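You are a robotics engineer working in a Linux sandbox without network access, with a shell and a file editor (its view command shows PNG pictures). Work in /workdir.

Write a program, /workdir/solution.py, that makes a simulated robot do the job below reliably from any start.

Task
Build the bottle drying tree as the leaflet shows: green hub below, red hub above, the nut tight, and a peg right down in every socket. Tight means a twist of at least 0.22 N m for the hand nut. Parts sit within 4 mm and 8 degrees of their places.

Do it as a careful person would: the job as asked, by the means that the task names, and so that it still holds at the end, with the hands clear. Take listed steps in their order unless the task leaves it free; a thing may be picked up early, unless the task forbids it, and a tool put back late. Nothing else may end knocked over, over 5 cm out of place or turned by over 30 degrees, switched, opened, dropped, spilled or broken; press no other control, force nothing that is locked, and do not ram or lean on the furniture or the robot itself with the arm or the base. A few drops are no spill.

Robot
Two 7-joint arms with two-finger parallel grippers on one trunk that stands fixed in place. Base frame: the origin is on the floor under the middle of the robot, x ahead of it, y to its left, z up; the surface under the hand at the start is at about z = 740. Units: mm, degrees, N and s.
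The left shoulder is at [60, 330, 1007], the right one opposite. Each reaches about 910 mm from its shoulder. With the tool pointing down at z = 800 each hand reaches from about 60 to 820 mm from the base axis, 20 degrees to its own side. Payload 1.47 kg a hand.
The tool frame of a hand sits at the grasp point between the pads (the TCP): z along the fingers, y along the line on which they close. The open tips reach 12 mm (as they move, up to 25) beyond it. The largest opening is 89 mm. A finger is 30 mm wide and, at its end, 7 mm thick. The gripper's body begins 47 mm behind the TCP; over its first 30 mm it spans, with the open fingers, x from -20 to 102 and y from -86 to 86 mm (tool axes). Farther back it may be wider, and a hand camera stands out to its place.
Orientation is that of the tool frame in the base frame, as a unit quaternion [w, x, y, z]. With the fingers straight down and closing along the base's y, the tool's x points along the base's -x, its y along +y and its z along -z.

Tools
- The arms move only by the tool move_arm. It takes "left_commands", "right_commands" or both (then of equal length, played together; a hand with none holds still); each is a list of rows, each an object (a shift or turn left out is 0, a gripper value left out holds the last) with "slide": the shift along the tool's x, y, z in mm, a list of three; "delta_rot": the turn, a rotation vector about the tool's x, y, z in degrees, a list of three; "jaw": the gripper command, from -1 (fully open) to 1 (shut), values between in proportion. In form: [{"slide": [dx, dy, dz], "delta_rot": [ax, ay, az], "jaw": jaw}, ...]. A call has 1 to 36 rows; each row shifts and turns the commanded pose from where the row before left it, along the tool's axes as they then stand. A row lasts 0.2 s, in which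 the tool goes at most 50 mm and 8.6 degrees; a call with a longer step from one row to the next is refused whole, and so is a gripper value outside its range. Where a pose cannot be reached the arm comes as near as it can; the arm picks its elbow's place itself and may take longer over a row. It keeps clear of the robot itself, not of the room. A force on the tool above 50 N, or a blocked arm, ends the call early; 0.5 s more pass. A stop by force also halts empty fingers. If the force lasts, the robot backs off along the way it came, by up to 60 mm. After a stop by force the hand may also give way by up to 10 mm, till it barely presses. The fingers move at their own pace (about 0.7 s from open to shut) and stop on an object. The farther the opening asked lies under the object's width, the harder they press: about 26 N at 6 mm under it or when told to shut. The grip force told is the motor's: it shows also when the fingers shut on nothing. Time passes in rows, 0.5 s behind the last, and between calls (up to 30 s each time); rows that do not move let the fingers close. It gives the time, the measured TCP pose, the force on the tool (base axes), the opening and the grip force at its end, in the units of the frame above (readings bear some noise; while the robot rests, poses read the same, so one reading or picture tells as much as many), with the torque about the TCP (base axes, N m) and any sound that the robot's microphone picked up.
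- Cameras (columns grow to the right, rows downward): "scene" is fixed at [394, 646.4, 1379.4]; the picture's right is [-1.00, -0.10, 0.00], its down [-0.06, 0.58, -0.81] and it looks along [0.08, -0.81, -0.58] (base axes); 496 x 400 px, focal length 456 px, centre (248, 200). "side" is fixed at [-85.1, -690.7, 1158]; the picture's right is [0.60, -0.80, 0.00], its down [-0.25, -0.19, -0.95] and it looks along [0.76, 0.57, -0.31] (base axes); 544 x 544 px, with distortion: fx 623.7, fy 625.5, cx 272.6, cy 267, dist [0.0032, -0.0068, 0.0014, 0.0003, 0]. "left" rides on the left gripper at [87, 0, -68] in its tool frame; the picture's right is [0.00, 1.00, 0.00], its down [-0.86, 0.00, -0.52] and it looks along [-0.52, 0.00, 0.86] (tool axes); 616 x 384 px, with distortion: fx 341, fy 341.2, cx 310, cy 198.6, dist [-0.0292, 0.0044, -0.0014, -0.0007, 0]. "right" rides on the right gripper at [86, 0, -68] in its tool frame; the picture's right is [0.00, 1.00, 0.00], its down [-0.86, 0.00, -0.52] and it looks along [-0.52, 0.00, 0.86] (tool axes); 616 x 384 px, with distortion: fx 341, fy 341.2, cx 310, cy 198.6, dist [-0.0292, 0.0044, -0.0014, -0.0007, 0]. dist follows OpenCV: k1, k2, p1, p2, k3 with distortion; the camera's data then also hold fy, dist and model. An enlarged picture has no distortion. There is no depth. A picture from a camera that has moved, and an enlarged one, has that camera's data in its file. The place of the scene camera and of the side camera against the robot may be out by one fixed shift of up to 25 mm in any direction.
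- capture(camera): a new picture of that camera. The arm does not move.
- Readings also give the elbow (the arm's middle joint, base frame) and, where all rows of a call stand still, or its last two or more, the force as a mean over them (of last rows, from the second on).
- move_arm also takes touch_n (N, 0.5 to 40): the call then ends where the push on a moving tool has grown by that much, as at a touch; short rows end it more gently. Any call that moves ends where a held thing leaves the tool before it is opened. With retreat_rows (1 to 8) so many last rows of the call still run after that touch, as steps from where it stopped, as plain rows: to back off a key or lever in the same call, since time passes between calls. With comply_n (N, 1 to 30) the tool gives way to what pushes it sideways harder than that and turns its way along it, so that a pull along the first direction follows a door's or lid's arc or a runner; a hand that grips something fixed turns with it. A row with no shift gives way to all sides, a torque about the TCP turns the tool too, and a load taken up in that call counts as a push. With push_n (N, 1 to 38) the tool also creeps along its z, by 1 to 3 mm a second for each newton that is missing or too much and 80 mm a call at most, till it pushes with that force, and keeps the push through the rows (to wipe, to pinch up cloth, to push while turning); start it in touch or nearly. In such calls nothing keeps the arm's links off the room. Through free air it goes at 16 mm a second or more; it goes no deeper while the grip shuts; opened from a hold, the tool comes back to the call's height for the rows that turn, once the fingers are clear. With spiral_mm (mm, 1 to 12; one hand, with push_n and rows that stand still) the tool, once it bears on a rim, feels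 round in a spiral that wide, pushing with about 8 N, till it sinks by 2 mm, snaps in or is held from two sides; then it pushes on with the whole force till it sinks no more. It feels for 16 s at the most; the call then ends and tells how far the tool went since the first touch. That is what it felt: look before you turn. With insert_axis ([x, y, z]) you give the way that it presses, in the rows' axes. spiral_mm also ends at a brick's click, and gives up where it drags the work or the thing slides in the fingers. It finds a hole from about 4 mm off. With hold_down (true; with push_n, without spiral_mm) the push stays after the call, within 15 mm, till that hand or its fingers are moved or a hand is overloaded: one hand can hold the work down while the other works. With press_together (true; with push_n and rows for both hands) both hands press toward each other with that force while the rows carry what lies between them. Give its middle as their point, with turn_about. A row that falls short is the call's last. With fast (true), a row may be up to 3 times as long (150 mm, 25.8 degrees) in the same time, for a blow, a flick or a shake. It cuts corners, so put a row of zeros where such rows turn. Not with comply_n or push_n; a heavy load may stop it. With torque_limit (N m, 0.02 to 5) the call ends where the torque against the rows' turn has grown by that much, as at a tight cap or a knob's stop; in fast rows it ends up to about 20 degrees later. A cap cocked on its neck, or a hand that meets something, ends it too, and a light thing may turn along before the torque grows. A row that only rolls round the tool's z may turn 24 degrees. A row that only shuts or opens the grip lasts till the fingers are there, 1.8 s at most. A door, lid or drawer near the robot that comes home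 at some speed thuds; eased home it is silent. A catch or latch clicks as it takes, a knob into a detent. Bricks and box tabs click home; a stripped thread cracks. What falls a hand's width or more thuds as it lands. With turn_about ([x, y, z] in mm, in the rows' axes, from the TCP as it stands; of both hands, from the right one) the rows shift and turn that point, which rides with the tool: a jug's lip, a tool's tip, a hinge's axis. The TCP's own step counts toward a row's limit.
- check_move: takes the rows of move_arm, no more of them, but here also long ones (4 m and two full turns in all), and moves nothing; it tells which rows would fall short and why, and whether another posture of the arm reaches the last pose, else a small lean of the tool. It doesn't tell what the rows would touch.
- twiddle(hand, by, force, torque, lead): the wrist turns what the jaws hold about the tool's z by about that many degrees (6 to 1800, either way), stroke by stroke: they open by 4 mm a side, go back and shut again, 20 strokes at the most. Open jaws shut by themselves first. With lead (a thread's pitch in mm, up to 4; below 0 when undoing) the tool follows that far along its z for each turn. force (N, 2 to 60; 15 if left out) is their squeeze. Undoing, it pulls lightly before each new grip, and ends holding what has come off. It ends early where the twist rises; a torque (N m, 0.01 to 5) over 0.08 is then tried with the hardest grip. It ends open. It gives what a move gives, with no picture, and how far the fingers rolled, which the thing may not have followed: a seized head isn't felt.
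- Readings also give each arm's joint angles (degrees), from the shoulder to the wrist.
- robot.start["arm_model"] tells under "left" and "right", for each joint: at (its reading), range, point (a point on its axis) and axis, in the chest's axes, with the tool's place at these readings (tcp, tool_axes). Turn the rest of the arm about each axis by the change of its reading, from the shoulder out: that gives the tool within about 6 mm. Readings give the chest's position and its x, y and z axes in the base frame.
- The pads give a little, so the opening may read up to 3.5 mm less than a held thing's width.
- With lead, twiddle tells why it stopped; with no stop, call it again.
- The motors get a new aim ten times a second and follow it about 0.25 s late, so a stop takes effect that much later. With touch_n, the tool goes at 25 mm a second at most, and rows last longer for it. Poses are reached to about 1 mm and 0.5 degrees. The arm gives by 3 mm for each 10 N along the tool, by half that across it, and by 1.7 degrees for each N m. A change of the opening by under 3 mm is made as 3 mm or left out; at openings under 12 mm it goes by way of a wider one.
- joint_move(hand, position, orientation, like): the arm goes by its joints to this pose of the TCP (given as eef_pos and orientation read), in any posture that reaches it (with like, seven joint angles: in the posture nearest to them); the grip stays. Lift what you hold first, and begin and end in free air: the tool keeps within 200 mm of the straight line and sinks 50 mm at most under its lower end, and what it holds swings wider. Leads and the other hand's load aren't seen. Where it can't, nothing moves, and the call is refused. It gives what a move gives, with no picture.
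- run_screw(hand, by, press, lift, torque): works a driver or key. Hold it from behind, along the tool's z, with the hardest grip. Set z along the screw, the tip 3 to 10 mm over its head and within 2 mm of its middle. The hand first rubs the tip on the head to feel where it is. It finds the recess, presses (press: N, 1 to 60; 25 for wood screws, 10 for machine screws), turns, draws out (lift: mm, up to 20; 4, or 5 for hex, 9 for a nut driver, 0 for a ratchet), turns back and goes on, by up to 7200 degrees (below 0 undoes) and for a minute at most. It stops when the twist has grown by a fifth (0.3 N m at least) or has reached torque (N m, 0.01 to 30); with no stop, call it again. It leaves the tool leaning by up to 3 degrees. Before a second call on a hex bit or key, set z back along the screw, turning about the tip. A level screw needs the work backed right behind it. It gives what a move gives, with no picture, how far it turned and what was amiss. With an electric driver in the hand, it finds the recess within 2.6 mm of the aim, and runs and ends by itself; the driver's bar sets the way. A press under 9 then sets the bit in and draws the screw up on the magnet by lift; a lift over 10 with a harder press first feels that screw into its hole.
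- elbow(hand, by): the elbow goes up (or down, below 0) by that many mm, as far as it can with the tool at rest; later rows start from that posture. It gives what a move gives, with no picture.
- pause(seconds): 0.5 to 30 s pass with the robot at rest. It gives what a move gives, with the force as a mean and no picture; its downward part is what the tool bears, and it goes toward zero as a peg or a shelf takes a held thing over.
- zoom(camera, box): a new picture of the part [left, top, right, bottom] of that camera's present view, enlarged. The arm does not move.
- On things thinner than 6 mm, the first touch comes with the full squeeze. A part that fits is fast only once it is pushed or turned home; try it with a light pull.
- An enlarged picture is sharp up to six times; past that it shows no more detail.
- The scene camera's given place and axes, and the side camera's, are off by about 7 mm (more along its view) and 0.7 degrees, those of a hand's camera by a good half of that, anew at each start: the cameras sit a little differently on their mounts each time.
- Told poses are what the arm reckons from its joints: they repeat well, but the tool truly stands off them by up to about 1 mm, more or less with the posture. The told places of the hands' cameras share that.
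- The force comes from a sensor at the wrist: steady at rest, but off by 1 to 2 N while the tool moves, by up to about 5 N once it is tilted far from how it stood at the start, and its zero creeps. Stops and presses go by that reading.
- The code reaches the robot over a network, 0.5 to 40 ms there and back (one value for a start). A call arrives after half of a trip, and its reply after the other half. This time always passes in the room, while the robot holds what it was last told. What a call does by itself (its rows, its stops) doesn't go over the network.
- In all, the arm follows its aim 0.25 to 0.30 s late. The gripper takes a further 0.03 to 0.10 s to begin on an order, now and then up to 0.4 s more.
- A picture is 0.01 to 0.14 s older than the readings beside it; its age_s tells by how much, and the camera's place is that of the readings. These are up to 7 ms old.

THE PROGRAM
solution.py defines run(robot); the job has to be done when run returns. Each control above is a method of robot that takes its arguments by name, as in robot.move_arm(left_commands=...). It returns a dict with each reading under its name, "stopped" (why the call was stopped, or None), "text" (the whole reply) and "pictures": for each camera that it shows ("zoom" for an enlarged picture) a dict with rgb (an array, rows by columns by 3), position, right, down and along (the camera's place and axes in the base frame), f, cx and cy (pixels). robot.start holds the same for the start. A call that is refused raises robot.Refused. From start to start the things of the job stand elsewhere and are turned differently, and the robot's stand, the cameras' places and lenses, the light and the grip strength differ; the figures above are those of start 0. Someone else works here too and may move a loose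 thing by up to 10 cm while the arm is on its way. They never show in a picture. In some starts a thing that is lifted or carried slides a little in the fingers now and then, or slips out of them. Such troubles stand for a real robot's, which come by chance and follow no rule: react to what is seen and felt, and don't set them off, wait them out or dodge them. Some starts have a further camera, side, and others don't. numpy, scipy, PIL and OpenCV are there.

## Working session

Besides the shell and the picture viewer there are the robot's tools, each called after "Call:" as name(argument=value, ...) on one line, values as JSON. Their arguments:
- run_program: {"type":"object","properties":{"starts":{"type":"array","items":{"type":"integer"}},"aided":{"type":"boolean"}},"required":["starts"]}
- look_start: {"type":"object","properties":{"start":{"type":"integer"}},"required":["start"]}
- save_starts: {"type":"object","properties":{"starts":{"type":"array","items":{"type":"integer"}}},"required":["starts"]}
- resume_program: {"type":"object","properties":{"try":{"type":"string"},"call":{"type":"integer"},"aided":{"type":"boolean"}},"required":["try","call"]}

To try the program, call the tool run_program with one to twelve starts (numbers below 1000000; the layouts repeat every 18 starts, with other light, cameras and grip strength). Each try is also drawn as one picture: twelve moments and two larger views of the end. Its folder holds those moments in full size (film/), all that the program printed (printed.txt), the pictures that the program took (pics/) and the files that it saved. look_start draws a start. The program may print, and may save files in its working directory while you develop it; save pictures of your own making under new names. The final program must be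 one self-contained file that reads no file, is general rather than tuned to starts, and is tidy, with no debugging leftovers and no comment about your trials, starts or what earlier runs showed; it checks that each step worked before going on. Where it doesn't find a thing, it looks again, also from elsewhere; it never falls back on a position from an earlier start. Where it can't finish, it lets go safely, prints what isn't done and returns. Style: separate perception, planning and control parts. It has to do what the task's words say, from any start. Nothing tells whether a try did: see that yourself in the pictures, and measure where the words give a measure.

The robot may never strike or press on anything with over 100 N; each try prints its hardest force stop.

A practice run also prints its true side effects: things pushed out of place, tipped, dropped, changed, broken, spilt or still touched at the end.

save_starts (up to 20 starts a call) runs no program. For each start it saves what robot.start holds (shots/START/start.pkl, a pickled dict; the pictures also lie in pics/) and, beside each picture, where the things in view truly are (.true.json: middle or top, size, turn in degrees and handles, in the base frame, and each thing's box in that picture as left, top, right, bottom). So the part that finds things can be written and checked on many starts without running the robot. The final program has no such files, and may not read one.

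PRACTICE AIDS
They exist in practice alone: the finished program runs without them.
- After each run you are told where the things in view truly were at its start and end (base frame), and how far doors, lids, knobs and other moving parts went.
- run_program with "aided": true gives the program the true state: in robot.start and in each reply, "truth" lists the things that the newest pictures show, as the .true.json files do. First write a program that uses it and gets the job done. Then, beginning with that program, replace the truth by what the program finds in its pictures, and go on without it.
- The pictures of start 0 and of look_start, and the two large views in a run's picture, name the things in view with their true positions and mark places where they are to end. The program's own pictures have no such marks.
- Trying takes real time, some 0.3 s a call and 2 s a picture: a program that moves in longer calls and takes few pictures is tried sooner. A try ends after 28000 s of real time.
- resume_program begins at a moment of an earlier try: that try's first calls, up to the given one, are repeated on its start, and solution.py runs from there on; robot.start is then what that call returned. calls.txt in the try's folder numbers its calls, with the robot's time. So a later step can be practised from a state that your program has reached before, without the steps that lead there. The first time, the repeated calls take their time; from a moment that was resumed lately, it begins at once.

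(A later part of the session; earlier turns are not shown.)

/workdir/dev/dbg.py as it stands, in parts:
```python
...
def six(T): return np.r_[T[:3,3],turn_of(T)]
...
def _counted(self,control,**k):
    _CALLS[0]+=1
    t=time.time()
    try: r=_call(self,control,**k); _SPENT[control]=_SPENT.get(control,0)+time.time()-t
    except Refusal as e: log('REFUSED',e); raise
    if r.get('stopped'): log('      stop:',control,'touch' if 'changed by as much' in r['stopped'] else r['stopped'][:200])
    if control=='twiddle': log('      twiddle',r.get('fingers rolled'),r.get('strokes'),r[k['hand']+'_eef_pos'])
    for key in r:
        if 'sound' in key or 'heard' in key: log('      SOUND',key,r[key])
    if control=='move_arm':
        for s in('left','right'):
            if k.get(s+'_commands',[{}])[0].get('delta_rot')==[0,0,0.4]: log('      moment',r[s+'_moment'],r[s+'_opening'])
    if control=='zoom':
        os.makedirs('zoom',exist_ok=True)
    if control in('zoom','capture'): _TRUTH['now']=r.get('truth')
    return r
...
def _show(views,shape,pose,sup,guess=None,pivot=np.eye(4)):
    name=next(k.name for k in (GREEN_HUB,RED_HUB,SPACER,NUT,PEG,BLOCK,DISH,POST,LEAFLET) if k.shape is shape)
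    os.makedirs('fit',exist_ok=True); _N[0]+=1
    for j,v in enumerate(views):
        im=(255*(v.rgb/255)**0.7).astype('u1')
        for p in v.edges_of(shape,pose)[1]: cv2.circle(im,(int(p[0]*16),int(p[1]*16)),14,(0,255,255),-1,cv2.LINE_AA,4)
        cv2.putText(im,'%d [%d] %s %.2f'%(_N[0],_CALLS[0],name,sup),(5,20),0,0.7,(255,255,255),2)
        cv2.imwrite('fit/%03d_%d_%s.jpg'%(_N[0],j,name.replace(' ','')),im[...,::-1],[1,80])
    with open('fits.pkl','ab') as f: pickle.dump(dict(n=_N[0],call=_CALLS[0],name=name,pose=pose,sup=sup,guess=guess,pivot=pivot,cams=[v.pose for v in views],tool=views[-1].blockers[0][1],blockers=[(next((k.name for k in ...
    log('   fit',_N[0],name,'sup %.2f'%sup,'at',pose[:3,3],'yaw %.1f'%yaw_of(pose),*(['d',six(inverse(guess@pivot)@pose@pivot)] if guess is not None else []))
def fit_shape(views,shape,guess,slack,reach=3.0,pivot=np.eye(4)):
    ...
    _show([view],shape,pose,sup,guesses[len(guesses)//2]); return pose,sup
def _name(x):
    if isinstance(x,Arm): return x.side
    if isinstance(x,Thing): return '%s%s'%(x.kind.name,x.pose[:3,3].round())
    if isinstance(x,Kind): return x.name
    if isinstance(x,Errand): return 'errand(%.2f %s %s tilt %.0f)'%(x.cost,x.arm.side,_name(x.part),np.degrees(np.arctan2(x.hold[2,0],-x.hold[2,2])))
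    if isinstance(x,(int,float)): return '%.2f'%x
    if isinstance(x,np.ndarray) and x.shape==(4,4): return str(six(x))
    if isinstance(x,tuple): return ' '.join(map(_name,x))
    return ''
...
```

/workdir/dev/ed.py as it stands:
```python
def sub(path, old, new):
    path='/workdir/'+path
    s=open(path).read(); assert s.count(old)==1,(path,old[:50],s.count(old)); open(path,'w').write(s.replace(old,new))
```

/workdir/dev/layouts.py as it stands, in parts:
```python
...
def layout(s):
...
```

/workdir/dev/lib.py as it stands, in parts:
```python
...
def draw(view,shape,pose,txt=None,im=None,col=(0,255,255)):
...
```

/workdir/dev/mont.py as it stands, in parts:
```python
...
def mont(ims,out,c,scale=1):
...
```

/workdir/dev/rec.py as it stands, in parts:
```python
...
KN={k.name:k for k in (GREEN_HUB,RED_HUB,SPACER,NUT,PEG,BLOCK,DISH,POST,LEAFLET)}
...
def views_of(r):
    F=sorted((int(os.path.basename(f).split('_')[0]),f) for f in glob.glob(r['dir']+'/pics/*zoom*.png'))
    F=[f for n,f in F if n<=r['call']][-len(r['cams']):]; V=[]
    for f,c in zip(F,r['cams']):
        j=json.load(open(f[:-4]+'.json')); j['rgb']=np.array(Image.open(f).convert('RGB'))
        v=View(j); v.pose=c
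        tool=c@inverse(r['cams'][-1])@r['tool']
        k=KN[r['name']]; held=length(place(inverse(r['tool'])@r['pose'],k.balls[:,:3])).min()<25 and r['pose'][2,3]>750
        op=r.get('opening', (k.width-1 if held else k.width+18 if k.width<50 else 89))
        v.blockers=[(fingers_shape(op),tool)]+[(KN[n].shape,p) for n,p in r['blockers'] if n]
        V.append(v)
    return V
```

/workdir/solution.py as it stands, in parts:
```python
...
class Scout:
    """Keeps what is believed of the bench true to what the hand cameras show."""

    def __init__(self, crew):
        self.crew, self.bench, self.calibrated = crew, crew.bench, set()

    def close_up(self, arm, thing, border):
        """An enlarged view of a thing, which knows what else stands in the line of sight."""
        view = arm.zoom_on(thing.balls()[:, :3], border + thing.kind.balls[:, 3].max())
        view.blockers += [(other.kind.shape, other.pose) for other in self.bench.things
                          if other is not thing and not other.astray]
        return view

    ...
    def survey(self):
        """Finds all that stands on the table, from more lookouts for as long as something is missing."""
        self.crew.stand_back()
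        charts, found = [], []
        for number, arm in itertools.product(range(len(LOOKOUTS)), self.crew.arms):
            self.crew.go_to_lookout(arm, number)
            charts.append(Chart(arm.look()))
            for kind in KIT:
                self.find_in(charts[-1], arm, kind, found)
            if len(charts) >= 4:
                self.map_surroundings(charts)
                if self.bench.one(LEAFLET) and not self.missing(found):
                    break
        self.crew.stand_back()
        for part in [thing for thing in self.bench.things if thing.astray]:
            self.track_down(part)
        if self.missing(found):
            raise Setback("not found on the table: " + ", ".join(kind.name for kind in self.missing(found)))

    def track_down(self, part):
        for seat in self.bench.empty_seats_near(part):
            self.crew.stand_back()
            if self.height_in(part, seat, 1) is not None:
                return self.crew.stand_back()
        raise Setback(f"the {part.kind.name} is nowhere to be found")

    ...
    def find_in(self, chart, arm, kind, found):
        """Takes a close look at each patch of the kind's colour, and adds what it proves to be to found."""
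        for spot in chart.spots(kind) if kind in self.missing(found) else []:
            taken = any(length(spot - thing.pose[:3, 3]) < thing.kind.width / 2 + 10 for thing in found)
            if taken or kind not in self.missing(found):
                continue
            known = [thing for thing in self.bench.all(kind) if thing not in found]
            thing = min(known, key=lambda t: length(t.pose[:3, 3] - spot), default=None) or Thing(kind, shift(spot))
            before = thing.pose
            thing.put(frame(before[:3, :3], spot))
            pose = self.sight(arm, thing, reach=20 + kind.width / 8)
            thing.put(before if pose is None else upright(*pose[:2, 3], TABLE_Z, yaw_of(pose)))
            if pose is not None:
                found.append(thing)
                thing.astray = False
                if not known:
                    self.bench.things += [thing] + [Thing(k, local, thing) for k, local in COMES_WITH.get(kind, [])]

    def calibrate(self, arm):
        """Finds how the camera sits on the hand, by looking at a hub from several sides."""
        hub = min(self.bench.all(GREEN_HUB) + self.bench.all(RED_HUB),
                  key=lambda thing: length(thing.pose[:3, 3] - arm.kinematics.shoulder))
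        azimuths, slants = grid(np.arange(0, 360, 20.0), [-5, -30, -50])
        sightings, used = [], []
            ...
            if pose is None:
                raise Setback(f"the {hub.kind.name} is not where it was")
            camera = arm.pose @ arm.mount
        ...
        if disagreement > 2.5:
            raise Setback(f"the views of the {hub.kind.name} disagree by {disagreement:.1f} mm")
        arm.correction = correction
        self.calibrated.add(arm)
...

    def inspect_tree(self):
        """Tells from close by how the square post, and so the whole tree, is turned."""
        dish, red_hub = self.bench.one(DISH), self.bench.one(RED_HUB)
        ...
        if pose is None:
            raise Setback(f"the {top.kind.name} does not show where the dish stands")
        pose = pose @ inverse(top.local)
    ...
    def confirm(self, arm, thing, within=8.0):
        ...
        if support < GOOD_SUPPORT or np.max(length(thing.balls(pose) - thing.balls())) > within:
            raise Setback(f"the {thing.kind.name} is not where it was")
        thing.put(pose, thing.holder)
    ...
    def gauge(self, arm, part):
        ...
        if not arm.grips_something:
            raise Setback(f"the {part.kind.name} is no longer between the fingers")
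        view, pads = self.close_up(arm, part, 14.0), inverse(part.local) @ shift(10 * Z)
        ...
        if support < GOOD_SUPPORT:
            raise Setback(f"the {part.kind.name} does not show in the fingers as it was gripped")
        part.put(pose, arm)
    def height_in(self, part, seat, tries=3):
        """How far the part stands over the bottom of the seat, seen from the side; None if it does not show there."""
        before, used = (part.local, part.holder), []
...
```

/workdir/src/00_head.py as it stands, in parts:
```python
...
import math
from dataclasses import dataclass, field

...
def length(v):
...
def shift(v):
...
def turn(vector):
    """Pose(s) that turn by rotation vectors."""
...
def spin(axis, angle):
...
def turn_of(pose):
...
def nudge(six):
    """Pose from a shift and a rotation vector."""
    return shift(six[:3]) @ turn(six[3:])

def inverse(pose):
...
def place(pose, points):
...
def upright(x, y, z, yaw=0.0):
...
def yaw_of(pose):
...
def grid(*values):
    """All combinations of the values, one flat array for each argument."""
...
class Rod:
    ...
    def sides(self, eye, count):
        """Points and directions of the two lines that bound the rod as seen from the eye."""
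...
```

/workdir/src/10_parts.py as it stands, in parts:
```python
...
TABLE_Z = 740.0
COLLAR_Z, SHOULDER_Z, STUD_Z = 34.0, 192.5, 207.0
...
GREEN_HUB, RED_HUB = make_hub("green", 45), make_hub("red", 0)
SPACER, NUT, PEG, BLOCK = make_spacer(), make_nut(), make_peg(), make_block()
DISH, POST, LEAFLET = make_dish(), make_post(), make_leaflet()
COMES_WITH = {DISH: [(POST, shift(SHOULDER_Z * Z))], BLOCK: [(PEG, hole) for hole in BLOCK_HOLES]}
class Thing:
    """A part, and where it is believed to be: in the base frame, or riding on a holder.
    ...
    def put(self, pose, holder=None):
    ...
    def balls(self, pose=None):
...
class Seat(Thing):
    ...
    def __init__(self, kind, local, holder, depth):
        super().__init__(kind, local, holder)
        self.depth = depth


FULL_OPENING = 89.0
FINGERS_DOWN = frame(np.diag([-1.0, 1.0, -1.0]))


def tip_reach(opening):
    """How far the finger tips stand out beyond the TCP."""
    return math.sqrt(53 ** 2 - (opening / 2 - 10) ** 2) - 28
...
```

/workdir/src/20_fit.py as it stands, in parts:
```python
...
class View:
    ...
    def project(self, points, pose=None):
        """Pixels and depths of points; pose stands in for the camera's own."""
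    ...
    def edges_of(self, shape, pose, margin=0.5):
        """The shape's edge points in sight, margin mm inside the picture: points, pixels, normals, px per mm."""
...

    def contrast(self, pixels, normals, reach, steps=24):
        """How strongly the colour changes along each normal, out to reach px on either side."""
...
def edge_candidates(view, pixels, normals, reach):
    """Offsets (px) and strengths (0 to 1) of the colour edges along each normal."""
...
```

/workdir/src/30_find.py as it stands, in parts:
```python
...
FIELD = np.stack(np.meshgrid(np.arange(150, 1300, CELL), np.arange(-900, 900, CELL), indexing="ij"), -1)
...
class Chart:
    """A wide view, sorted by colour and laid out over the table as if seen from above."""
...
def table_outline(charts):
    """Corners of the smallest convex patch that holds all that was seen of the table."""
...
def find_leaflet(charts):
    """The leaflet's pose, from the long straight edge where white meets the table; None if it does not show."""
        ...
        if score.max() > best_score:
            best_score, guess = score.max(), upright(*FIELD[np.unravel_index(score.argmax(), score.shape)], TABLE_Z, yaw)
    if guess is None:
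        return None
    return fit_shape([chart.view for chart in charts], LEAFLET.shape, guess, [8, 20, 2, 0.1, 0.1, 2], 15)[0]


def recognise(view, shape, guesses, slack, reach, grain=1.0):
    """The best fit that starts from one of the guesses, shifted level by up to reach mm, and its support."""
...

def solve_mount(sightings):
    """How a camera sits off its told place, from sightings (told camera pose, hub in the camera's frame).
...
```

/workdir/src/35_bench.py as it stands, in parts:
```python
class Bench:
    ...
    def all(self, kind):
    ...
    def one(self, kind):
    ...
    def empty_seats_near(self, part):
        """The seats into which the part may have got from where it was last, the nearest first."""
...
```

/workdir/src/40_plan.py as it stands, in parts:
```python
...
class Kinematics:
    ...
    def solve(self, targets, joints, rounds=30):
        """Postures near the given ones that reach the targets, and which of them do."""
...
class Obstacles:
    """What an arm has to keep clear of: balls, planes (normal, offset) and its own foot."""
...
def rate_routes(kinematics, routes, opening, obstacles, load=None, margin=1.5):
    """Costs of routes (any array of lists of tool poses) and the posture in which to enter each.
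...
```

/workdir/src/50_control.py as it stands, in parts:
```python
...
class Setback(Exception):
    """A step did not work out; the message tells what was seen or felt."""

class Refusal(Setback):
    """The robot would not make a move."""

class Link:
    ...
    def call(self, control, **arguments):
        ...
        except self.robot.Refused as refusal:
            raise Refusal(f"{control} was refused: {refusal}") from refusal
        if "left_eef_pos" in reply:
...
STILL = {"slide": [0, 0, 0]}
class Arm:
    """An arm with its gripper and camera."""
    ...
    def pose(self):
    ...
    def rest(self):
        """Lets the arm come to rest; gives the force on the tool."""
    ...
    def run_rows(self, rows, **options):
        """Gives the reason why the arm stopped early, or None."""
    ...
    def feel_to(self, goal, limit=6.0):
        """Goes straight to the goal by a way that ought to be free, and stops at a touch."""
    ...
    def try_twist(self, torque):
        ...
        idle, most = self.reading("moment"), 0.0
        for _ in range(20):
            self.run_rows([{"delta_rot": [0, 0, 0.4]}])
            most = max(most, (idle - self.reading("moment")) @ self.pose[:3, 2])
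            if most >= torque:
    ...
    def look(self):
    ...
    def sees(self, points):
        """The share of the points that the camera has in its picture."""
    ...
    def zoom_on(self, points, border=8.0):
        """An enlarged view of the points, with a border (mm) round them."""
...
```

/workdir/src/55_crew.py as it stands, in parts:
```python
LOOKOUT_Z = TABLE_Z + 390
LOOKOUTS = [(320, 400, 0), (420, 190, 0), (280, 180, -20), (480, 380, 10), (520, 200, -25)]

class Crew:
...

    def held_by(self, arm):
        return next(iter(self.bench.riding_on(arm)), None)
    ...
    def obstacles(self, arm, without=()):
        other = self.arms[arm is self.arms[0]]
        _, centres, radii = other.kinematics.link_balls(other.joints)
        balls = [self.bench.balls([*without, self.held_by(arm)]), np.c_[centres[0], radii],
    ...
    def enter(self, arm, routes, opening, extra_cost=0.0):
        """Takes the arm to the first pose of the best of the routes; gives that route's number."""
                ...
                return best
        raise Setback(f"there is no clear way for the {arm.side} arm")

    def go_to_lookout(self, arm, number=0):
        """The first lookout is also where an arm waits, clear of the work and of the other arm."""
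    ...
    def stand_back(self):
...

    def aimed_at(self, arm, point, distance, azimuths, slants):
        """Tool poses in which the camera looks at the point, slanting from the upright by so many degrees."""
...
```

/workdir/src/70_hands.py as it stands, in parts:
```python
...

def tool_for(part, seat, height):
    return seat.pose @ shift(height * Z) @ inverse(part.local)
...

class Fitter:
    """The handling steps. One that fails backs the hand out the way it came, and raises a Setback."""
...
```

```bash
cd /workdir && python3 - <<'EOF'
import sys; sys.path.insert(0,'dev')
from ed import sub
s=open('src/20_fit.py').read()
a=s.index('    def contrast(')
s=s[:a]+'''    def edge_candidates(self, pixels, normals, reach, scale):
        """Offsets (px) and contrasts of the colour edges along each normal, out to reach px on either side."""
        step = max(0.5, reach / 24)
        blur = max(0.8, 0.7 * step, 0.13 * scale)
        image = cv2.GaussianBlur(self.rgb.astype(np.float32), (0, 0), blur)
        offsets = np.arange(-math.ceil(reach / step) - 2, math.ceil(reach / step) + 3) * step
        spots = pixels[:, None] + offsets[None, :, None] * normals[:, None]
        sideways = 2 * blur * (normals[:, ::-1] * [1, -1])[:, None]
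        colours = np.mean([cv2.remap(image, (spots + k * sideways).astype(np.float32), None, cv2.INTER_CUBIC,
                                     borderMode=cv2.BORDER_REPLICATE) for k in range(-2, 3)], 0)
        change = length(colours[:, 2:] - colours[:, :-2]) / (2 * step) * max(1.0, 0.85 * blur)
        contrast = change / (length(colours).mean(1, keepdims=True) + 40)
        before, here, after = contrast[:, :-2], contrast[:, 1:-1], contrast[:, 2:]
        peak = (here > before) & (here >= after) & (here > FAINT_EDGE) & (here > 0.2 * here.max(1, keepdims=True))
        between = 0.5 * (before - after) / np.minimum(before - 2 * here + after, -1e-9)
        return offsets[2:-2] + np.clip(between, -1, 1) * step, peak * here


FAINT_EDGE, CLEAR_EDGE = 0.008, 0.02
GOOD_SUPPORT, SURE_SUPPORT = 0.6, 0.85


def clarity(contrast):
    return contrast ** 2 / (contrast ** 2 + CLEAR_EDGE ** 2)


def support_of(views, shape, pose):
    """The share of the shape's edges that the views bear out."""
    found = []
    for view in views:
        _, pixels, normals, scale = view.edges_of(shape, pose)
        if len(pixels) >= 12:
            tolerance = max(1.0, 0.3 * scale)
            places, contrasts = view.edge_candidates(pixels, normals, 4 * tolerance, scale)
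            on_edge = (contrasts * (np.abs(places) < tolerance)).max(1)
            found += list(on_edge > np.minimum(0.9 * contrasts.max(1), CLEAR_EDGE))
    return np.mean(found) if found else 0.0


class Guess:
    """A pose, and how far it may be off along and about the axes of a pivot (a pose in the thing's frame).

    A change is six such amounts.
    """

    def __init__(self, pose, span, pivot=np.eye(4)):
        self.pose, self.span, self.pivot = pose, np.asarray(span, float), pivot

    def after(self, change):
        return self.pose @ self.pivot @ nudge(change) @ inverse(self.pivot)

    def slopes(self, view, points, change):
        """The pixels of the thing's points, and how they move with each of the six amounts."""
        pixels = view.project(place(self.after(change + 0.01 * np.eye(7, 6)), points))[0]
        return pixels[6], (pixels[:6] - pixels[6]) / 0.01

    def shifted_to(self, view, point, pixel, change):
        """The change, with the likeliest shift added that brings the thing's point to that pixel."""
        now, slopes = self.slopes(view, point, change)
        gain = self.span[:3, None] ** 2 * slopes[:3]
        return change + np.r_[gain @ np.linalg.solve(slopes[:3].T @ gain + 9 * np.eye(2), pixel - now), 0, 0, 0]


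def fit_shape(views, shape, guess, change, reach):
    """Goes on from the change, which may be reach mm off, until the shape's edges lie on those in the views."""
    firmness = (2 / guess.span) ** 2

    def clues(view, reach):
        points, pixels, normals, scale = view.edges_of(shape, guess.after(change))
        if len(points) < 12:
            return None
        window, slopes = max(reach * scale, 3.0), np.sum(guess.slopes(view, points, change)[1] * normals, 2).T
        return (slopes, window) + view.edge_candidates(pixels, normals, window, scale)

    reaches = [reach, reach]
    while reaches[-1] > 0.6:
        reaches.append(reaches[-1] / 2)
    for reach in reaches:
        evidence, start = list(filter(None, (clues(view, reach) for view in views))), change
        for narrowing in (0.8, 0.6, 0.45, 0.35, 0.3, 0.3):
            stiffness, pull = np.diag(firmness), -change * firmness
            for slopes, window, places, contrasts in evidence:
                gaps, width = places - (slopes @ (change - start))[:, None], narrowing * window
                belief = clarity(contrasts) * np.exp(-0.5 * (gaps / width) ** 2)
                best = np.arange(len(gaps)), belief.argmax(1)
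                weighted = slopes.T * belief[best] / (3 * width) ** 2
                stiffness, pull = stiffness + weighted @ slopes, pull + weighted @ gaps[best]
            change = change + np.linalg.solve(stiffness, pull)
    return change


def slide_outlines(view, shape, poses, reach, grain):
    """Slides the outline at each pose over the picture, up to reach mm in steps of grain mm.

    Gives each pose's best score, and the slide (px) that leads to it.
    """
    outlines = [view.edges_of(shape, pose, -reach) for pose in poses]
    shrink = min(1.0, 1 / (grain * outlines[0][3]))
    image = cv2.resize(view.rgb.astype(np.float32), None, fx=shrink, fy=shrink, interpolation=cv2.INTER_AREA)
    image = cv2.GaussianBlur(image, (0, 0), 0.7)
    across, down = (cv2.Sobel(image, cv2.CV_32F, *order) / 8 for order in ((1, 0), (0, 1)))
    change = np.array([length(math.cos(a) * across + math.sin(a) * down) for a in np.arange(12) * np.pi / 12])
    strongest = change.max(0) + 1e-6
    evidence = (change / strongest) ** 8 * clarity(strongest / (length(image) + 40))
    steps = math.ceil(reach * outlines[0][3] * shrink)
    pad = 2 * steps + 2
    evidence = np.pad(evidence, ((0, 0), (pad, pad), (pad, pad)), constant_values=0.2)
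    windows = np.lib.stride_tricks.sliding_window_view(evidence, (2 * steps + 1,) * 2, (1, 2))
    scores, slides = np.zeros(len(poses)), np.zeros((len(poses), 2))
    for i, (_, pixels, normals, _) in enumerate(outlines):
        if len(pixels) >= 12:
            corner = np.rint((pixels + 0.5) * shrink - 0.5).astype(int) + pad - steps
            corner = np.clip(corner, 0, np.array(windows.shape[2:0:-1]) - 1)
            slant = np.rint(np.arctan2(normals[:, 1], normals[:, 0]) * 12 / np.pi).astype(int) % 12
            total = windows[slant, corner[:, 1], corner[:, 0]].mean(0)
            scores[i], slides[i] = total.max(), np.unravel_index(total.argmax(), total.shape)[::-1]
    return scores, (slides - steps) / shrink


def locate(views, shape, guess, grain=1.0):
    """The pose within the guess's span that the views bear out best, and its support."""
    view, middle, random = views[0], shape.points.mean(0), np.random.default_rng(0)

    def fitted(change):
        change = fit_shape(views, shape, guess, change, 2.5 * grain)
        return support_of(views, shape, guess.after(change)) - 0.02 * np.sum((change / guess.span) ** 2), change

    support, best = fitted(np.zeros(6))
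    for share in (1, 0.3, 1, 0.3):
        if support > SURE_SUPPORT:
            break
        centre = best * (share < 1)
        pixel = guess.slopes(view, middle, centre)[0]
        changes = [guess.shifted_to(view, middle, pixel, centre + share * guess.span * random.uniform(-1, 1, 6))
                   for _ in range(80)]
        scores, slides = slide_outlines(view, shape, guess.after(np.array(changes)), share * guess.span[:3].max(), grain)
        fits = [fitted(guess.shifted_to(view, middle, pixel + slides[i], changes[i])) for i in np.argsort(-scores)[:3]]
        support, best = max(fits + [(support, best)], key=lambda fit: fit[0])
    return guess.after(best), support


'''
open('src/20_fit.py','w').write(s)
sub('src/00_head.py','''    """Pose from a shift and a rotation vector."""
    return shift(six[:3]) @ turn(six[3:])''','''    """Pose(s) from shifts and rotation vectors."""
    return shift(six[..., :3]) @ turn(six[..., 3:])''')
s=open('src/30_find.py').read()
a=s.index('def recognise('); b=s.index('def solve_mount')
open('src/30_find.py','w').write(s[:a]+s[b:])
sub('src/30_find.py','''    if guess is None:
        return None
    return fit_shape([chart.view for chart in charts], LEAFLET.shape, guess, [8, 20, 2, 0.1, 0.1, 2], 15)[0]
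''','''    return guess and guess.after(fit_shape([chart.view for chart in charts], LEAFLET.shape, guess, np.zeros(6), 15))
''')
sub('src/30_find.py','''            best_score, guess = score.max(), upright(*FIELD[np.unravel_index(score.argmax(), score.shape)], TABLE_Z, yaw)
''','''            best_score, (x, y) = score.max(), FIELD[np.unravel_index(score.argmax(), score.shape)]
            guess = Guess(upright(x, y, TABLE_Z, yaw), [16, 40, 4, 0.2, 0.2, 4])
''')
EOF
cat > dev/t6.py <<'EOF'
from rec import *
ims=[]
def go(run,n,span,kind='level',show=True):
    r=next(r for r in fits(run) if r['n']==n); V=views_of(r); k=KN[r['name']]
    g=Guess(r['guess'],span,r['pivot'] if kind=='held' else np.eye(4)); t=time.time()
    p,s=locate(V,k.shape,g,1 if k.width<50 else 2)
    print(run,n,k.name,'old %.2f (now %.2f) new %.2f'%(r['sup'],support_of(V,k.shape,r['pose']),s),six(inverse(g.pose@g.pivot)@p@g.pivot),'%.1fs'%(time.time()-t))
    if show: ims.append(draw(V[0],k.shape,p,'%d %.2f'%(n,s)))
for n in (69,71,76,83,94,97,104): go('014_start20',n,[12,1.5,12,2,20,30],'held',n in(71,94,97,104))
for n in (73,75,89,90): go('014_start20',n,[8,8,.5,.1,.1,30],show=n in (75,90))
go('014_start25',86,[8,8,.5,.1,.1,30])
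for n in (20,22,24): go('014_start30',n,[20,20,20,2,2,45],show=n==22)
for n in (4,28): go('014_start30',n,[25,25,20,2,2,30],show=n==4)
mont(ims,'/tmp/m.png',3,.8)
import collections
D=collections.defaultdict(list)
for run in('013_start1','014_start25'):
  for r in fits(run):
    if r['name']!='leaflet' and r['sup']>.68: D[r['name']].append((r['sup'],support_of(views_of(r),KN[r['name']].shape,r['pose'])))
for k,v in D.items(): print(k,len(v),np.percentile(v,[0,10,50],axis=0).T.ravel())
EOF
cd dev; python3 t6.py
```

```text
014_start20 69 nut old 0.91 (now 0.24) new 0.44 [ 5.74  0.24  7.4  -0.11  2.59 16.01] 1.4s
014_start20 71 nut old 0.55 (now 0.25) new 0.44 [  7.52  -0.34   7.97   0.02   1.71 -19.84] 1.4s
014_start20 76 nut old 0.54 (now 0.30) new 0.89 [ 0.94  1.04  0.5   0.08 -9.37  0.98] 0.4s
014_start20 83 nut old 0.64 (now 0.30) new 0.43 [ 4.58  0.15  4.19  0.06 -4.03 -3.08] 1.3s
014_start20 94 nut old 0.75 (now 0.50) new 0.93 [ -0.6   -0.53   1.71  -0.27  -0.84 -18.78] 0.0s
014_start20 97 nut old 0.61 (now 0.38) new 0.87 [ -1.01  -0.1    1.44   0.    -1.7  -18.61] 0.0s
014_start20 104 nut old 0.73 (now 0.46) new 0.84 [ -2.83  -0.06   0.82  -0.09  -1.69 -21.01] 1.3s
014_start20 73 nut old 0.57 (now 0.21) new 0.39 [-3.61 -6.75  0.02 -0.   -0.   -7.71] 1.3s
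014_start20 75 nut old 0.60 (now 0.00) new 0.00 [0. 0. 0. 0. 0. 0.] 1.1s
014_start20 89 nut old 0.76 (now 0.00) new 0.00 [0. 0. 0. 0. 0. 0.] 1.2s
014_start20 90 nut old 0.65 (now 0.01) new 0.11 [ 1.78 -0.47 -0.    0.    0.   -0.07] 1.2s
014_start25 86 nut old 0.49 (now 0.15) new 0.39 [ 1.33 -1.87  0.01  0.    0.    7.45] 1.2s
014_start30 20 green hub old 0.58 (now 0.00) new 0.28 [-17.33  -3.11  14.47  -0.13  -0.2  -46.15] 1.7s
014_start30 22 green hub old 0.56 (now 0.00) new 0.28 [  6.76  -8.77  16.23   0.06  -0.08 -38.57] 1.7s
014_start30 24 green hub old 0.57 (now 0.19) new 0.28 [  1.62  -7.59 -11.4    0.13  -0.25  -1.88] 1.8s
014_start30 4 nut old 0.56 (now 0.00) new 0.00 [0. 0. 0. 0. 0. 0.] 0.7s
014_start30 28 nut old 0.60 (now 0.00) new 0.00 [0. 0. 0. 0. 0. 0.] 1.3s
block 16 [0.82 0.86 0.92 0.   0.   0.06]
green hub 40 [0.81 0.91 0.95 0.   0.   0.14]
spacer 24 [0.77 0.95 0.98 0.   0.05 0.34]
dish 8 [0.73 0.74 0.8  0.   0.   0.  ]
red hub 44 [0.84 0.88 0.95 0.   0.   0.17]
nut 22 [0.77 0.83 0.89 0.   0.02 0.23]
post 8 [0.87 0.89 0.93 0.   0.   0.  ]
peg 59 [0.7  0.74 0.86 0.   0.14 0.28]
```

View /tmp/m.png

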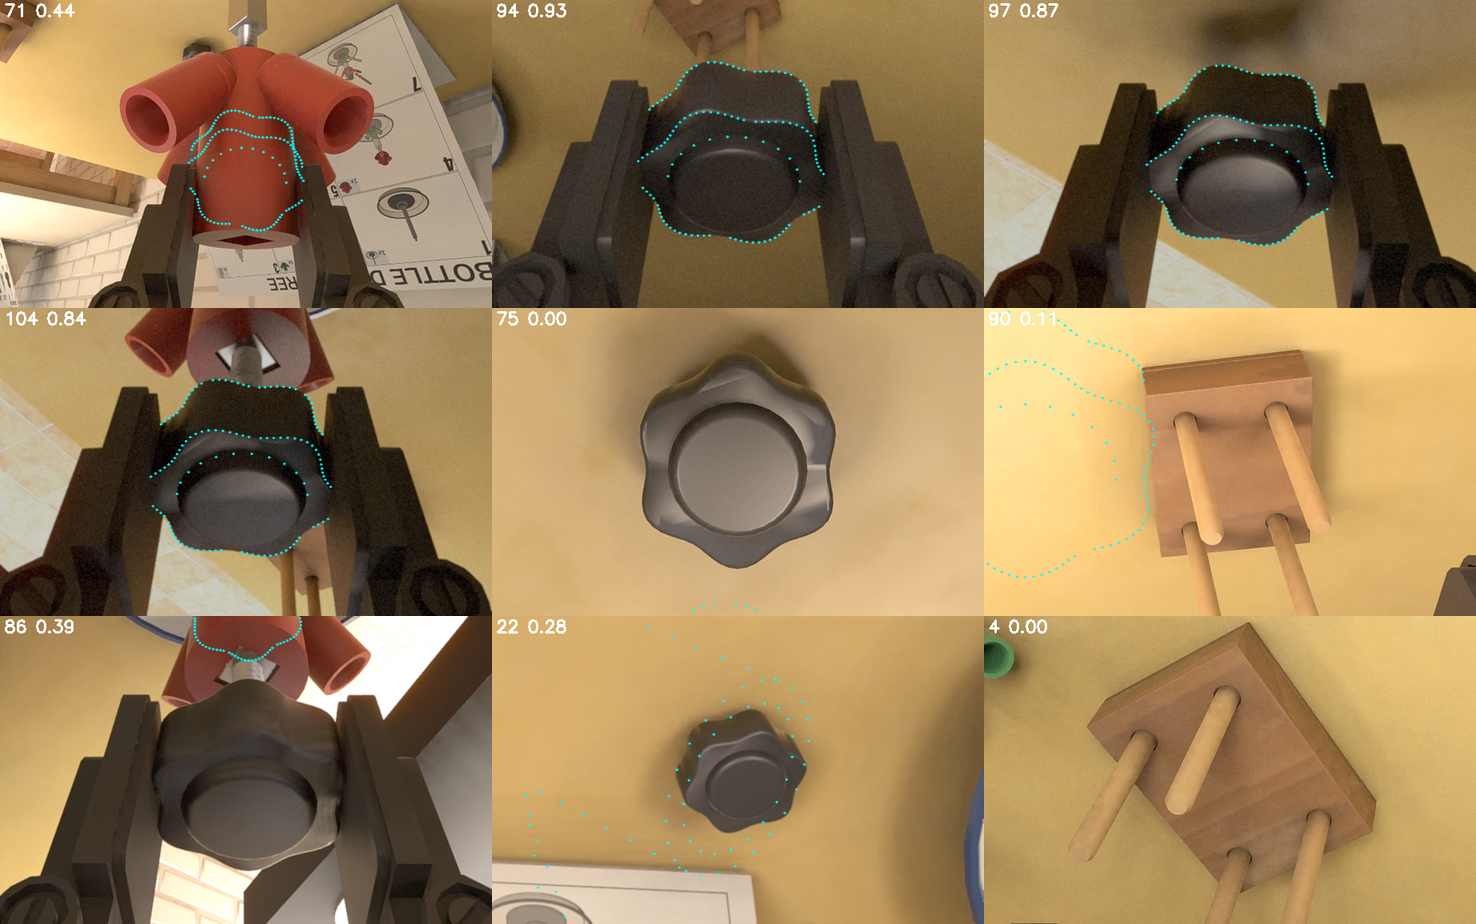

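```bash
cd /workdir/dev && python3 - <<'EOF'
from ed import sub
sub('dev/rec.py','''    F=[f for n,f in F if n<=r['call']]''','''    C=[int(l.split()[0]) for l in open(r['dir']+'/calls.txt') if l.split()[-1]=='zoom']
    assert len(C)==len(F),(len(C),len(F))
    F=[f for n,(_,f) in zip(C,F) if n<=r['call']]''')
EOF
python3 t6.py
```

```text
014_start20 69 nut old 0.91 (now 0.89) new 0.89 [-0.23  0.37 -0.35  0.21  2.18  0.14] 0.0s
014_start20 71 nut old 0.55 (now 0.49) new 0.86 [-0.29 -0.16 -0.55  0.84 -0.06 -8.43] 0.0s
014_start20 76 nut old 0.54 (now 0.52) new 0.93 [-0.24 -0.85 -0.26 -0.03  0.61 -7.55] 0.0s
014_start20 83 nut old 0.64 (now 0.48) new 0.91 [ -0.17  -0.77  -0.14  -0.38   0.77 -18.76] 0.0s
014_start20 94 nut old 0.75 (now 0.50) new 0.87 [ -2.45  -0.46   0.92   0.11  -0.74 -21.12] 0.4s
014_start20 97 nut old 0.61 (now 0.46) new 0.84 [ -2.94  -0.06   0.76  -0.04  -1.81 -21.  ] 1.3s
014_start20 104 nut old 0.73 (now 0.42) new 0.95 [ -2.12  -0.07   4.85  -0.18  -3.05 -21.88] 0.3s
014_start20 73 nut old 0.57 (now 0.47) new 0.85 [ 0.97 -0.23 -0.06  0.   -0.    8.48] 1.0s
014_start20 75 nut old 0.60 (now 0.50) new 0.90 [-0.13 -0.42 -0.2   0.01 -0.    7.74] 0.0s
014_start20 89 nut old 0.76 (now 0.42) new 0.81 [ 0.94 -3.3  -0.02  0.    0.   20.56] 1.3s
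014_start20 90 nut old 0.65 (now 0.44) new 0.77 [-1.93 -2.59 -0.08 -0.    0.   20.26] 1.3s
014_start25 86 nut old 0.49 (now 0.34) new 0.84 [ -0.24   0.09   0.01  -0.    -0.   -12.03] 1.3s
014_start30 20 green hub old 0.58 (now 0.57) new 0.93 [ -6.05   4.27 -10.77  -0.12  -0.37  -0.1 ] 0.0s
014_start30 22 green hub old 0.56 (now 0.53) new 0.94 [ -5.09  -4.54 -10.65   0.27  -0.1   -0.02] 0.5s
014_start30 24 green hub old 0.57 (now 0.51) new 0.93 [  1.69   5.26 -10.79  -0.33  -0.08  -0.13] 0.5s
014_start30 4 nut old 0.56 (now 0.42) new 0.39 [-14.57 -15.89   2.83  -0.15   0.02   9.19] 0.9s
014_start30 28 nut old 0.60 (now 0.50) new 0.40 [ 1.64  0.73  5.57  0.16 -0.3  -8.18] 1.3s
block 16 [0.82 0.86 0.92 0.79 0.83 0.9 ]
green hub 40 [0.81 0.91 0.95 0.85 0.9  0.95]
spacer 24 [0.77 0.95 0.98 0.   0.79 0.99]
dish 8 [0.73 0.74 0.8  0.71 0.72 0.78]
red hub 44 [0.84 0.88 0.95 0.51 0.87 0.95]
nut 22 [0.77 0.83 0.89 0.76 0.81 0.88]
post 8 [0.87 0.89 0.93 0.88 0.89 0.93]
peg 59 [0.7  0.74 0.86 0.66 0.7  0.83]
```

View /tmp/m.png

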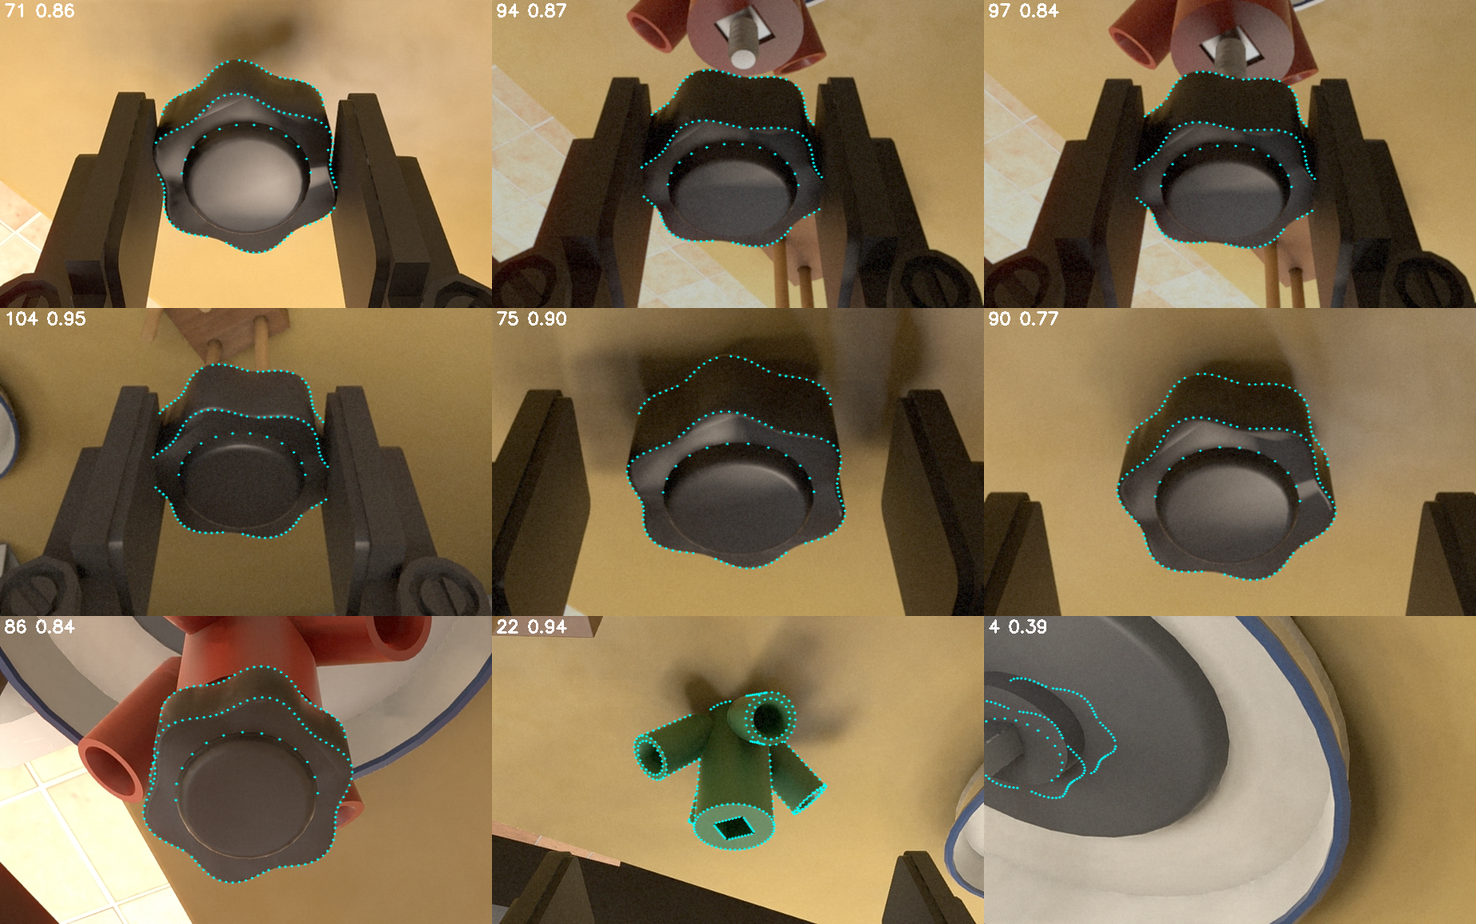

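```bash
cd /workdir && cat > src/60_scout.py <<'EOF'
# ======================================================================================
# Perception with the arms: looking the table over, and measuring things from close by
# ======================================================================================

KIT = {DISH: 1, BLOCK: 2, GREEN_HUB: 1, RED_HUB: 1, SPACER: 1, NUT: 1}


class Scout:
    """Keeps what is believed of the bench true to what the hand cameras show."""

    def __init__(self, crew):
        self.crew, self.bench, self.calibrated = crew, crew.bench, set()

    def close_up(self, arm, thing, border):
        """An enlarged view of a thing, which knows what else stands in the line of sight."""
        view = arm.zoom_on(thing.balls()[:, :3], border + thing.kind.balls[:, 3].max())
        view.blockers += [(other.kind.shape, other.pose) for other in self.bench.things
                          if other is not thing and not other.astray]
        return view

    def sight(self, arm, thing, reach=20.0):
        """The pose of a thing that stands upright within reach mm of where it is believed to, or None."""
        if arm.sees(thing.balls()[:, :3]) < 0.7:
            return None
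        kind, (height, lean) = thing.kind, (1, 0.2) if arm in self.calibrated else (20, 3)
        guess = Guess(thing.pose, [reach, reach, height, lean, lean, 0.1 if kind is DISH else kind.period / 2])
        pose, support = locate([self.close_up(arm, thing, reach)], kind.shape, guess, 1.0 if kind.width < 50 else 2.0)
        return pose if support > GOOD_SUPPORT else None

    def survey(self):
        """Finds all that stands on the table, from more lookouts for as long as something is missing."""
        self.crew.stand_back()
        charts, found = [], []
        for number, arm in itertools.product(range(len(LOOKOUTS)), self.crew.arms):
            with suppress(NoWay):
                self.crew.go_to_lookout(arm, number)
            charts.append(Chart(arm.look()))
            for kind in KIT:
                self.find_in(charts[-1], arm, kind, found)
            if len(charts) >= 4 and not self.bench.one(LEAFLET):
                self.map_surroundings(charts)
            if self.bench.one(LEAFLET) and not self.missing(found):
                break
        self.crew.stand_back()
        for part in [thing for thing in self.bench.things if thing.astray]:
            self.track_down(part)
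        if self.missing(found):
            raise Setback("not found on the table: " + ", ".join(kind.name for kind in self.missing(found)))

    def track_down(self, part):
        for seat in self.bench.empty_seats_near(part):
            if self.height_in(part, seat, 1) is not None:
                return self.crew.stand_back()
        raise Setback(f"the {part.kind.name} is nowhere to be found")

    def missing(self, found):
        return [kind for kind, count in KIT.items()
                if sum(thing in found or thing.holder is not None for thing in self.bench.all(kind)) < count]

    def map_surroundings(self, charts):
        self.bench.outline, pose = table_outline(charts), find_leaflet(charts)
        if pose is not None:
            self.bench.things.append(Thing(LEAFLET, pose))

    def find_in(self, chart, arm, kind, found):
        """Takes a close look at each patch of the kind's colour, and adds what it proves to be to found."""
        for spot in chart.spots(kind) if kind in self.missing(found) else []:
            taken = any(length(spot - thing.pose[:3, 3]) < thing.kind.width / 2 + 10 for thing in found)
            if taken or kind not in self.missing(found):
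                continue
            known = [thing for thing in self.bench.all(kind) if thing not in found]
            thing = min(known, key=lambda t: length(t.pose[:3, 3] - spot), default=None) or Thing(kind, shift(spot))
            before = thing.pose
            thing.put(upright(*spot, yaw_of(before)))
            pose = self.sight(arm, thing, 20 + kind.width / 8)
            thing.put(before if pose is None else upright(*pose[:2, 3], TABLE_Z, yaw_of(pose)))
            if pose is not None:
                found.append(thing)
                thing.astray = False
                if not known:
                    self.bench.things += [thing] + [Thing(k, local, thing) for k, local in COMES_WITH.get(kind, [])]

    def calibrate(self, arm):
        """Finds how the camera sits on the hand, by looking at a hub from several sides."""
        hub = min(self.bench.all(GREEN_HUB) + self.bench.all(RED_HUB),
                  key=lambda thing: length(thing.pose[:3, 3] - arm.kinematics.shoulder))
        sightings = []
        for _ in self.crew.viewpoints(place(hub.pose, 35 * Z), [260] + 5 * [170], [5, 30, 50], arms=[arm]):
            pose = self.sight(arm, hub)
            if pose is None:
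                raise Setback(f"the {hub.kind.name} is not where it was")
            camera = arm.pose @ arm.mount
            sightings.append((camera, inverse(camera) @ pose))
        correction, disagreement = solve_mount(sightings)
        if disagreement > 2.0:
            raise Setback(f"the views of the {hub.kind.name} disagree by {disagreement:.1f} mm")
        arm.correction = correction
        self.calibrated.add(arm)

    def inspect_tree(self):
        """Tells from close by how the square post, and so the whole tree, is turned."""
        dish, red_hub = self.bench.one(DISH), self.bench.one(RED_HUB)
        top = red_hub if red_hub.holder is dish else self.bench.one(POST)
        for arm in self.crew.viewpoints(place(dish.pose, SHOULDER_Z * Z), 3 * [200], [30, 45]):
            pose = self.sight(arm, top)
            if pose is not None:
                pose = pose @ inverse(top.local)
                dish.put(upright(*pose[:2, 3], TABLE_Z, yaw_of(pose)))
                return
        raise Setback(f"the {top.kind.name} does not show where the dish stands")

    def confirm(self, arm, part, within=8.0):
        """Measures a part anew; it has to be close to where it was believed to be."""
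        span = [2, 2, 0.5, 4, 4, 0.1] if part.kind is PEG else [8, 8, 0.5, 0.1, 0.1, 10]
        pose, support = locate([self.close_up(arm, part, 10.0)], part.kind.shape, Guess(part.pose, span))
        if support < GOOD_SUPPORT or np.max(length(part.balls(pose) - part.balls())) > within:
            raise Setback(f"the {part.kind.name} is not where it was")
        part.put(pose, part.holder)

    def pinpoint(self, arm, thing):
        """Measures a thing from both sides of the held part, and moves what it rides on to match."""
        views, middle = [], arm.pose
        for aside in (-28, 28):
            arm.feel_to(middle @ shift(aside * Y))
            arm.rest()
            views.append(self.close_up(arm, thing, 8.0))
        pose, support = locate(views, thing.kind.shape, Guess(thing.pose, [6, 6, 1, 0.1, 0.1, 6]))
        if support < GOOD_SUPPORT:
            raise Setback(f"the {thing.kind.name} is not where it was")
        tree = thing.holder
        if tree:
            tree.put(pose @ inverse(thing.local) if thing.kind is POST else shift((pose - thing.pose)[:3, 3]) @ tree.pose)
        thing.put(pose, tree)

    def gauge(self, arm, part):
        """Measures how a part lies in the fingers, where it can slide, tip and roll between the pads."""
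        arm.rest()
        if not arm.grips_something:
            raise Setback(f"the {part.kind.name} is no longer between the fingers")
        hold = inverse(part.local)
        pads = upright(0, 0, place(hold, 10 * Z)[2], yaw_of(hold @ spin(Z, 90)))
        guess = Guess(part.pose, [1.5, 12, 12, 20, 1.5, 0.1 if part.kind is PEG else 30], pads)
        pose, support = locate([self.close_up(arm, part, 14.0)], part.kind.shape, guess)
        if support < GOOD_SUPPORT:
            raise Setback(f"the {part.kind.name} does not show in the fingers as it was gripped")
        part.put(pose, arm)

    def height_in(self, part, seat, tries=3):
        """How far the part stands over the bottom of the seat, seen from the side; None if it does not show there."""
        before, kind = (part.local, part.holder), part.kind
        span = [1.5, 1.5, 25, 2, 2, 0.1] if kind is PEG else [1.5, 1.5, 15, 0.5, 0.5, kind.period / 2]
        middle = place(seat.pose, 0.6 * kind.height * Z)
        for arm in self.crew.viewpoints(middle, tries * [200], [25, 45, 65], across=seat.pose[:3, 2]):
            part.local, part.holder = seat.local, seat.holder
            pose, support = locate([self.close_up(arm, part, 25.0)], kind.shape, Guess(seat.pose, span))
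            if support > GOOD_SUPPORT:
                part.put(pose, seat.holder)
                part.astray = False
                return seat.height_of(part)
            part.local, part.holder = before
        return None


EOF
python3 - <<'EOF'
import sys,re; sys.path.insert(0,'dev')
from ed import sub
s=open('src/55_crew.py').read()
a=s.index('    def aimed_at')
open('src/55_crew.py','w').write(s[:a]+'''    def viewpoints(self, point, ranges, slants, arms=None, across=np.zeros(3)):
        """Aims a camera at the point from each range in turn, each time from another side; yields its arm.

        slants are the angles from the upright to choose from; across is a direction not to look along.
        """
        azimuths, slants = grid(np.arange(0, 360, 20.0), slants)
        aims = shift(point) @ spin(Z, azimuths) @ spin(X, 180 - slants)
        costs = 4 * (aims[:, :3, 2] @ across) ** 4
        for distance in ranges:
            arm, chosen = self.aim(arms or self.arms, aims @ shift(-distance * Z), costs)
            costs += 6 * np.exp(-length(turn_of(inverse(aims[chosen]) @ aims)) / 45)
            yield arm

    def aim(self, arms, cameras, costs):
        """Brings the camera of the handiest arm to one of those poses; gives the arm and the pose's number."""
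        middle = cameras[:, :3, 3].mean(0)
        for arm in sorted(arms, key=lambda arm: (bool(self.held_by(arm)), length(arm.pose[:3, 3] - middle))):
            with suppress(NoWay):
                self.go_to_lookout(self.other(arm))
                return arm, self.enter(arm, (cameras @ inverse(arm.mount))[:, None], arm.opening, costs)
        raise NoWay("no camera can be brought to look there")


''')
sub('src/55_crew.py','''        other = self.arms[arm is self.arms[0]]
''','''        other = self.other(arm)
''')
sub('src/55_crew.py','''    def held_by(self, arm):''','''    def other(self, arm):
        return self.arms[arm is self.arms[0]]

    def held_by(self, arm):''')
sub('src/55_crew.py','raise Setback(f"there is no clear','raise NoWay(f"there is no clear')
sub('src/55_crew.py','except Refusal','except NoWay')
sub('src/55_crew.py','(480, 380, 10), (520, 200, -25)','(400, 430, 20), (410, 300, -25)')
sub('src/50_control.py','''class Refusal(Setback):
    """The robot would not make a move."""''','''class NoWay(Setback):
    """A move could not be planned, or the robot would not make it."""''')
sub('src/50_control.py','raise Refusal(','raise NoWay(')
sub('src/00_head.py','from dataclasses','from contextlib import suppress\nfrom dataclasses')
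sub('src/50_control.py','''        for _ in range(20):
            self.run_rows([{"delta_rot": [0, 0, 0.4]}])
''','''        for _ in range(45):
            self.run_rows([{"delta_rot": [0, 0, 0.8]}, STILL, STILL])
''')
sub('src/10_parts.py','''        self.depth = depth
''','''        self.depth = depth

    def height_of(self, part):
        return (inverse(self.pose) @ part.pose)[2, 3]

    def tool_for(self, part, height):
        """The tool pose that puts a held part so high over the seat."""
        return self.pose @ shift(height * Z) @ inverse(part.local)
''')
s=open('src/70_hands.py').read()
a=s.index('def tool_for'); b=s.index('class Fitter')
s=s[:a]+s[b:]
s=re.sub(r'height_over\((\w+), seat\)',r'seat.height_of(\1)',s); s=s.replace('tool_for(part, seat,','seat.tool_for(part,')
open('src/70_hands.py','w').write(s)
s=open('dev/dbg.py').read()
a=s.index('def fit_shape'); b=s.index('def _name')
s=s[:a]+'''_loc=locate
def locate(views,shape,guess,*a):
    pose,sup=_loc(views,shape,guess,*a); _show(views,shape,pose,sup,guess.pose,guess.pivot,guess.span); return pose,sup
_vf=Arm.view_from
def _v(self,p):
    v=_vf(self,p); v.opening=self.opening; return v
Arm.view_from=_v
'''+s[b:]
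s=s.replace('Refusal','NoWay').replace('pivot=np.eye(4)):','pivot=np.eye(4),span=None):').replace('pivot=pivot,','pivot=pivot,span=span,opening=views[-1].opening,').replace("'yaw %.1f'%yaw_of(pose),","'yaw %.1f op %.1f'%(yaw_of(pose),views[-1].opening),").replace('[0,0,0.4]','[0,0,0.8]')
open('dev/dbg.py','w').write(s)
EOF
dev/build.sh dbg.py once.py; cd dev; python3 - <<'EOF'
from rec import *
for L in (0,3,12):
  things,K=layout(L); a='left'
  print([rate_routes(K[a],(upright(x,y,LOOKOUT_Z,yaw)@FINGERS_DOWN)[None,None],89,Obstacles(np.zeros((0,4))))[0] for x,y,yaw in LOOKOUTS],K[a].shoulder)
EOF
```

```text
1883 solution.py
[array([0.08]), array([0.17]), array([0.08]), array([0.56]), array([0.13])] [  60.    329.92 1006.8 ]
[array([0.08]), array([0.17]), array([0.08]), array([0.56]), array([0.13])] [  60.    330.12 1007.1 ]
[array([0.08]), array([0.17]), array([0.08]), array([0.56]), array([0.13])] [  59.97  330.11 1007.1 ]
```

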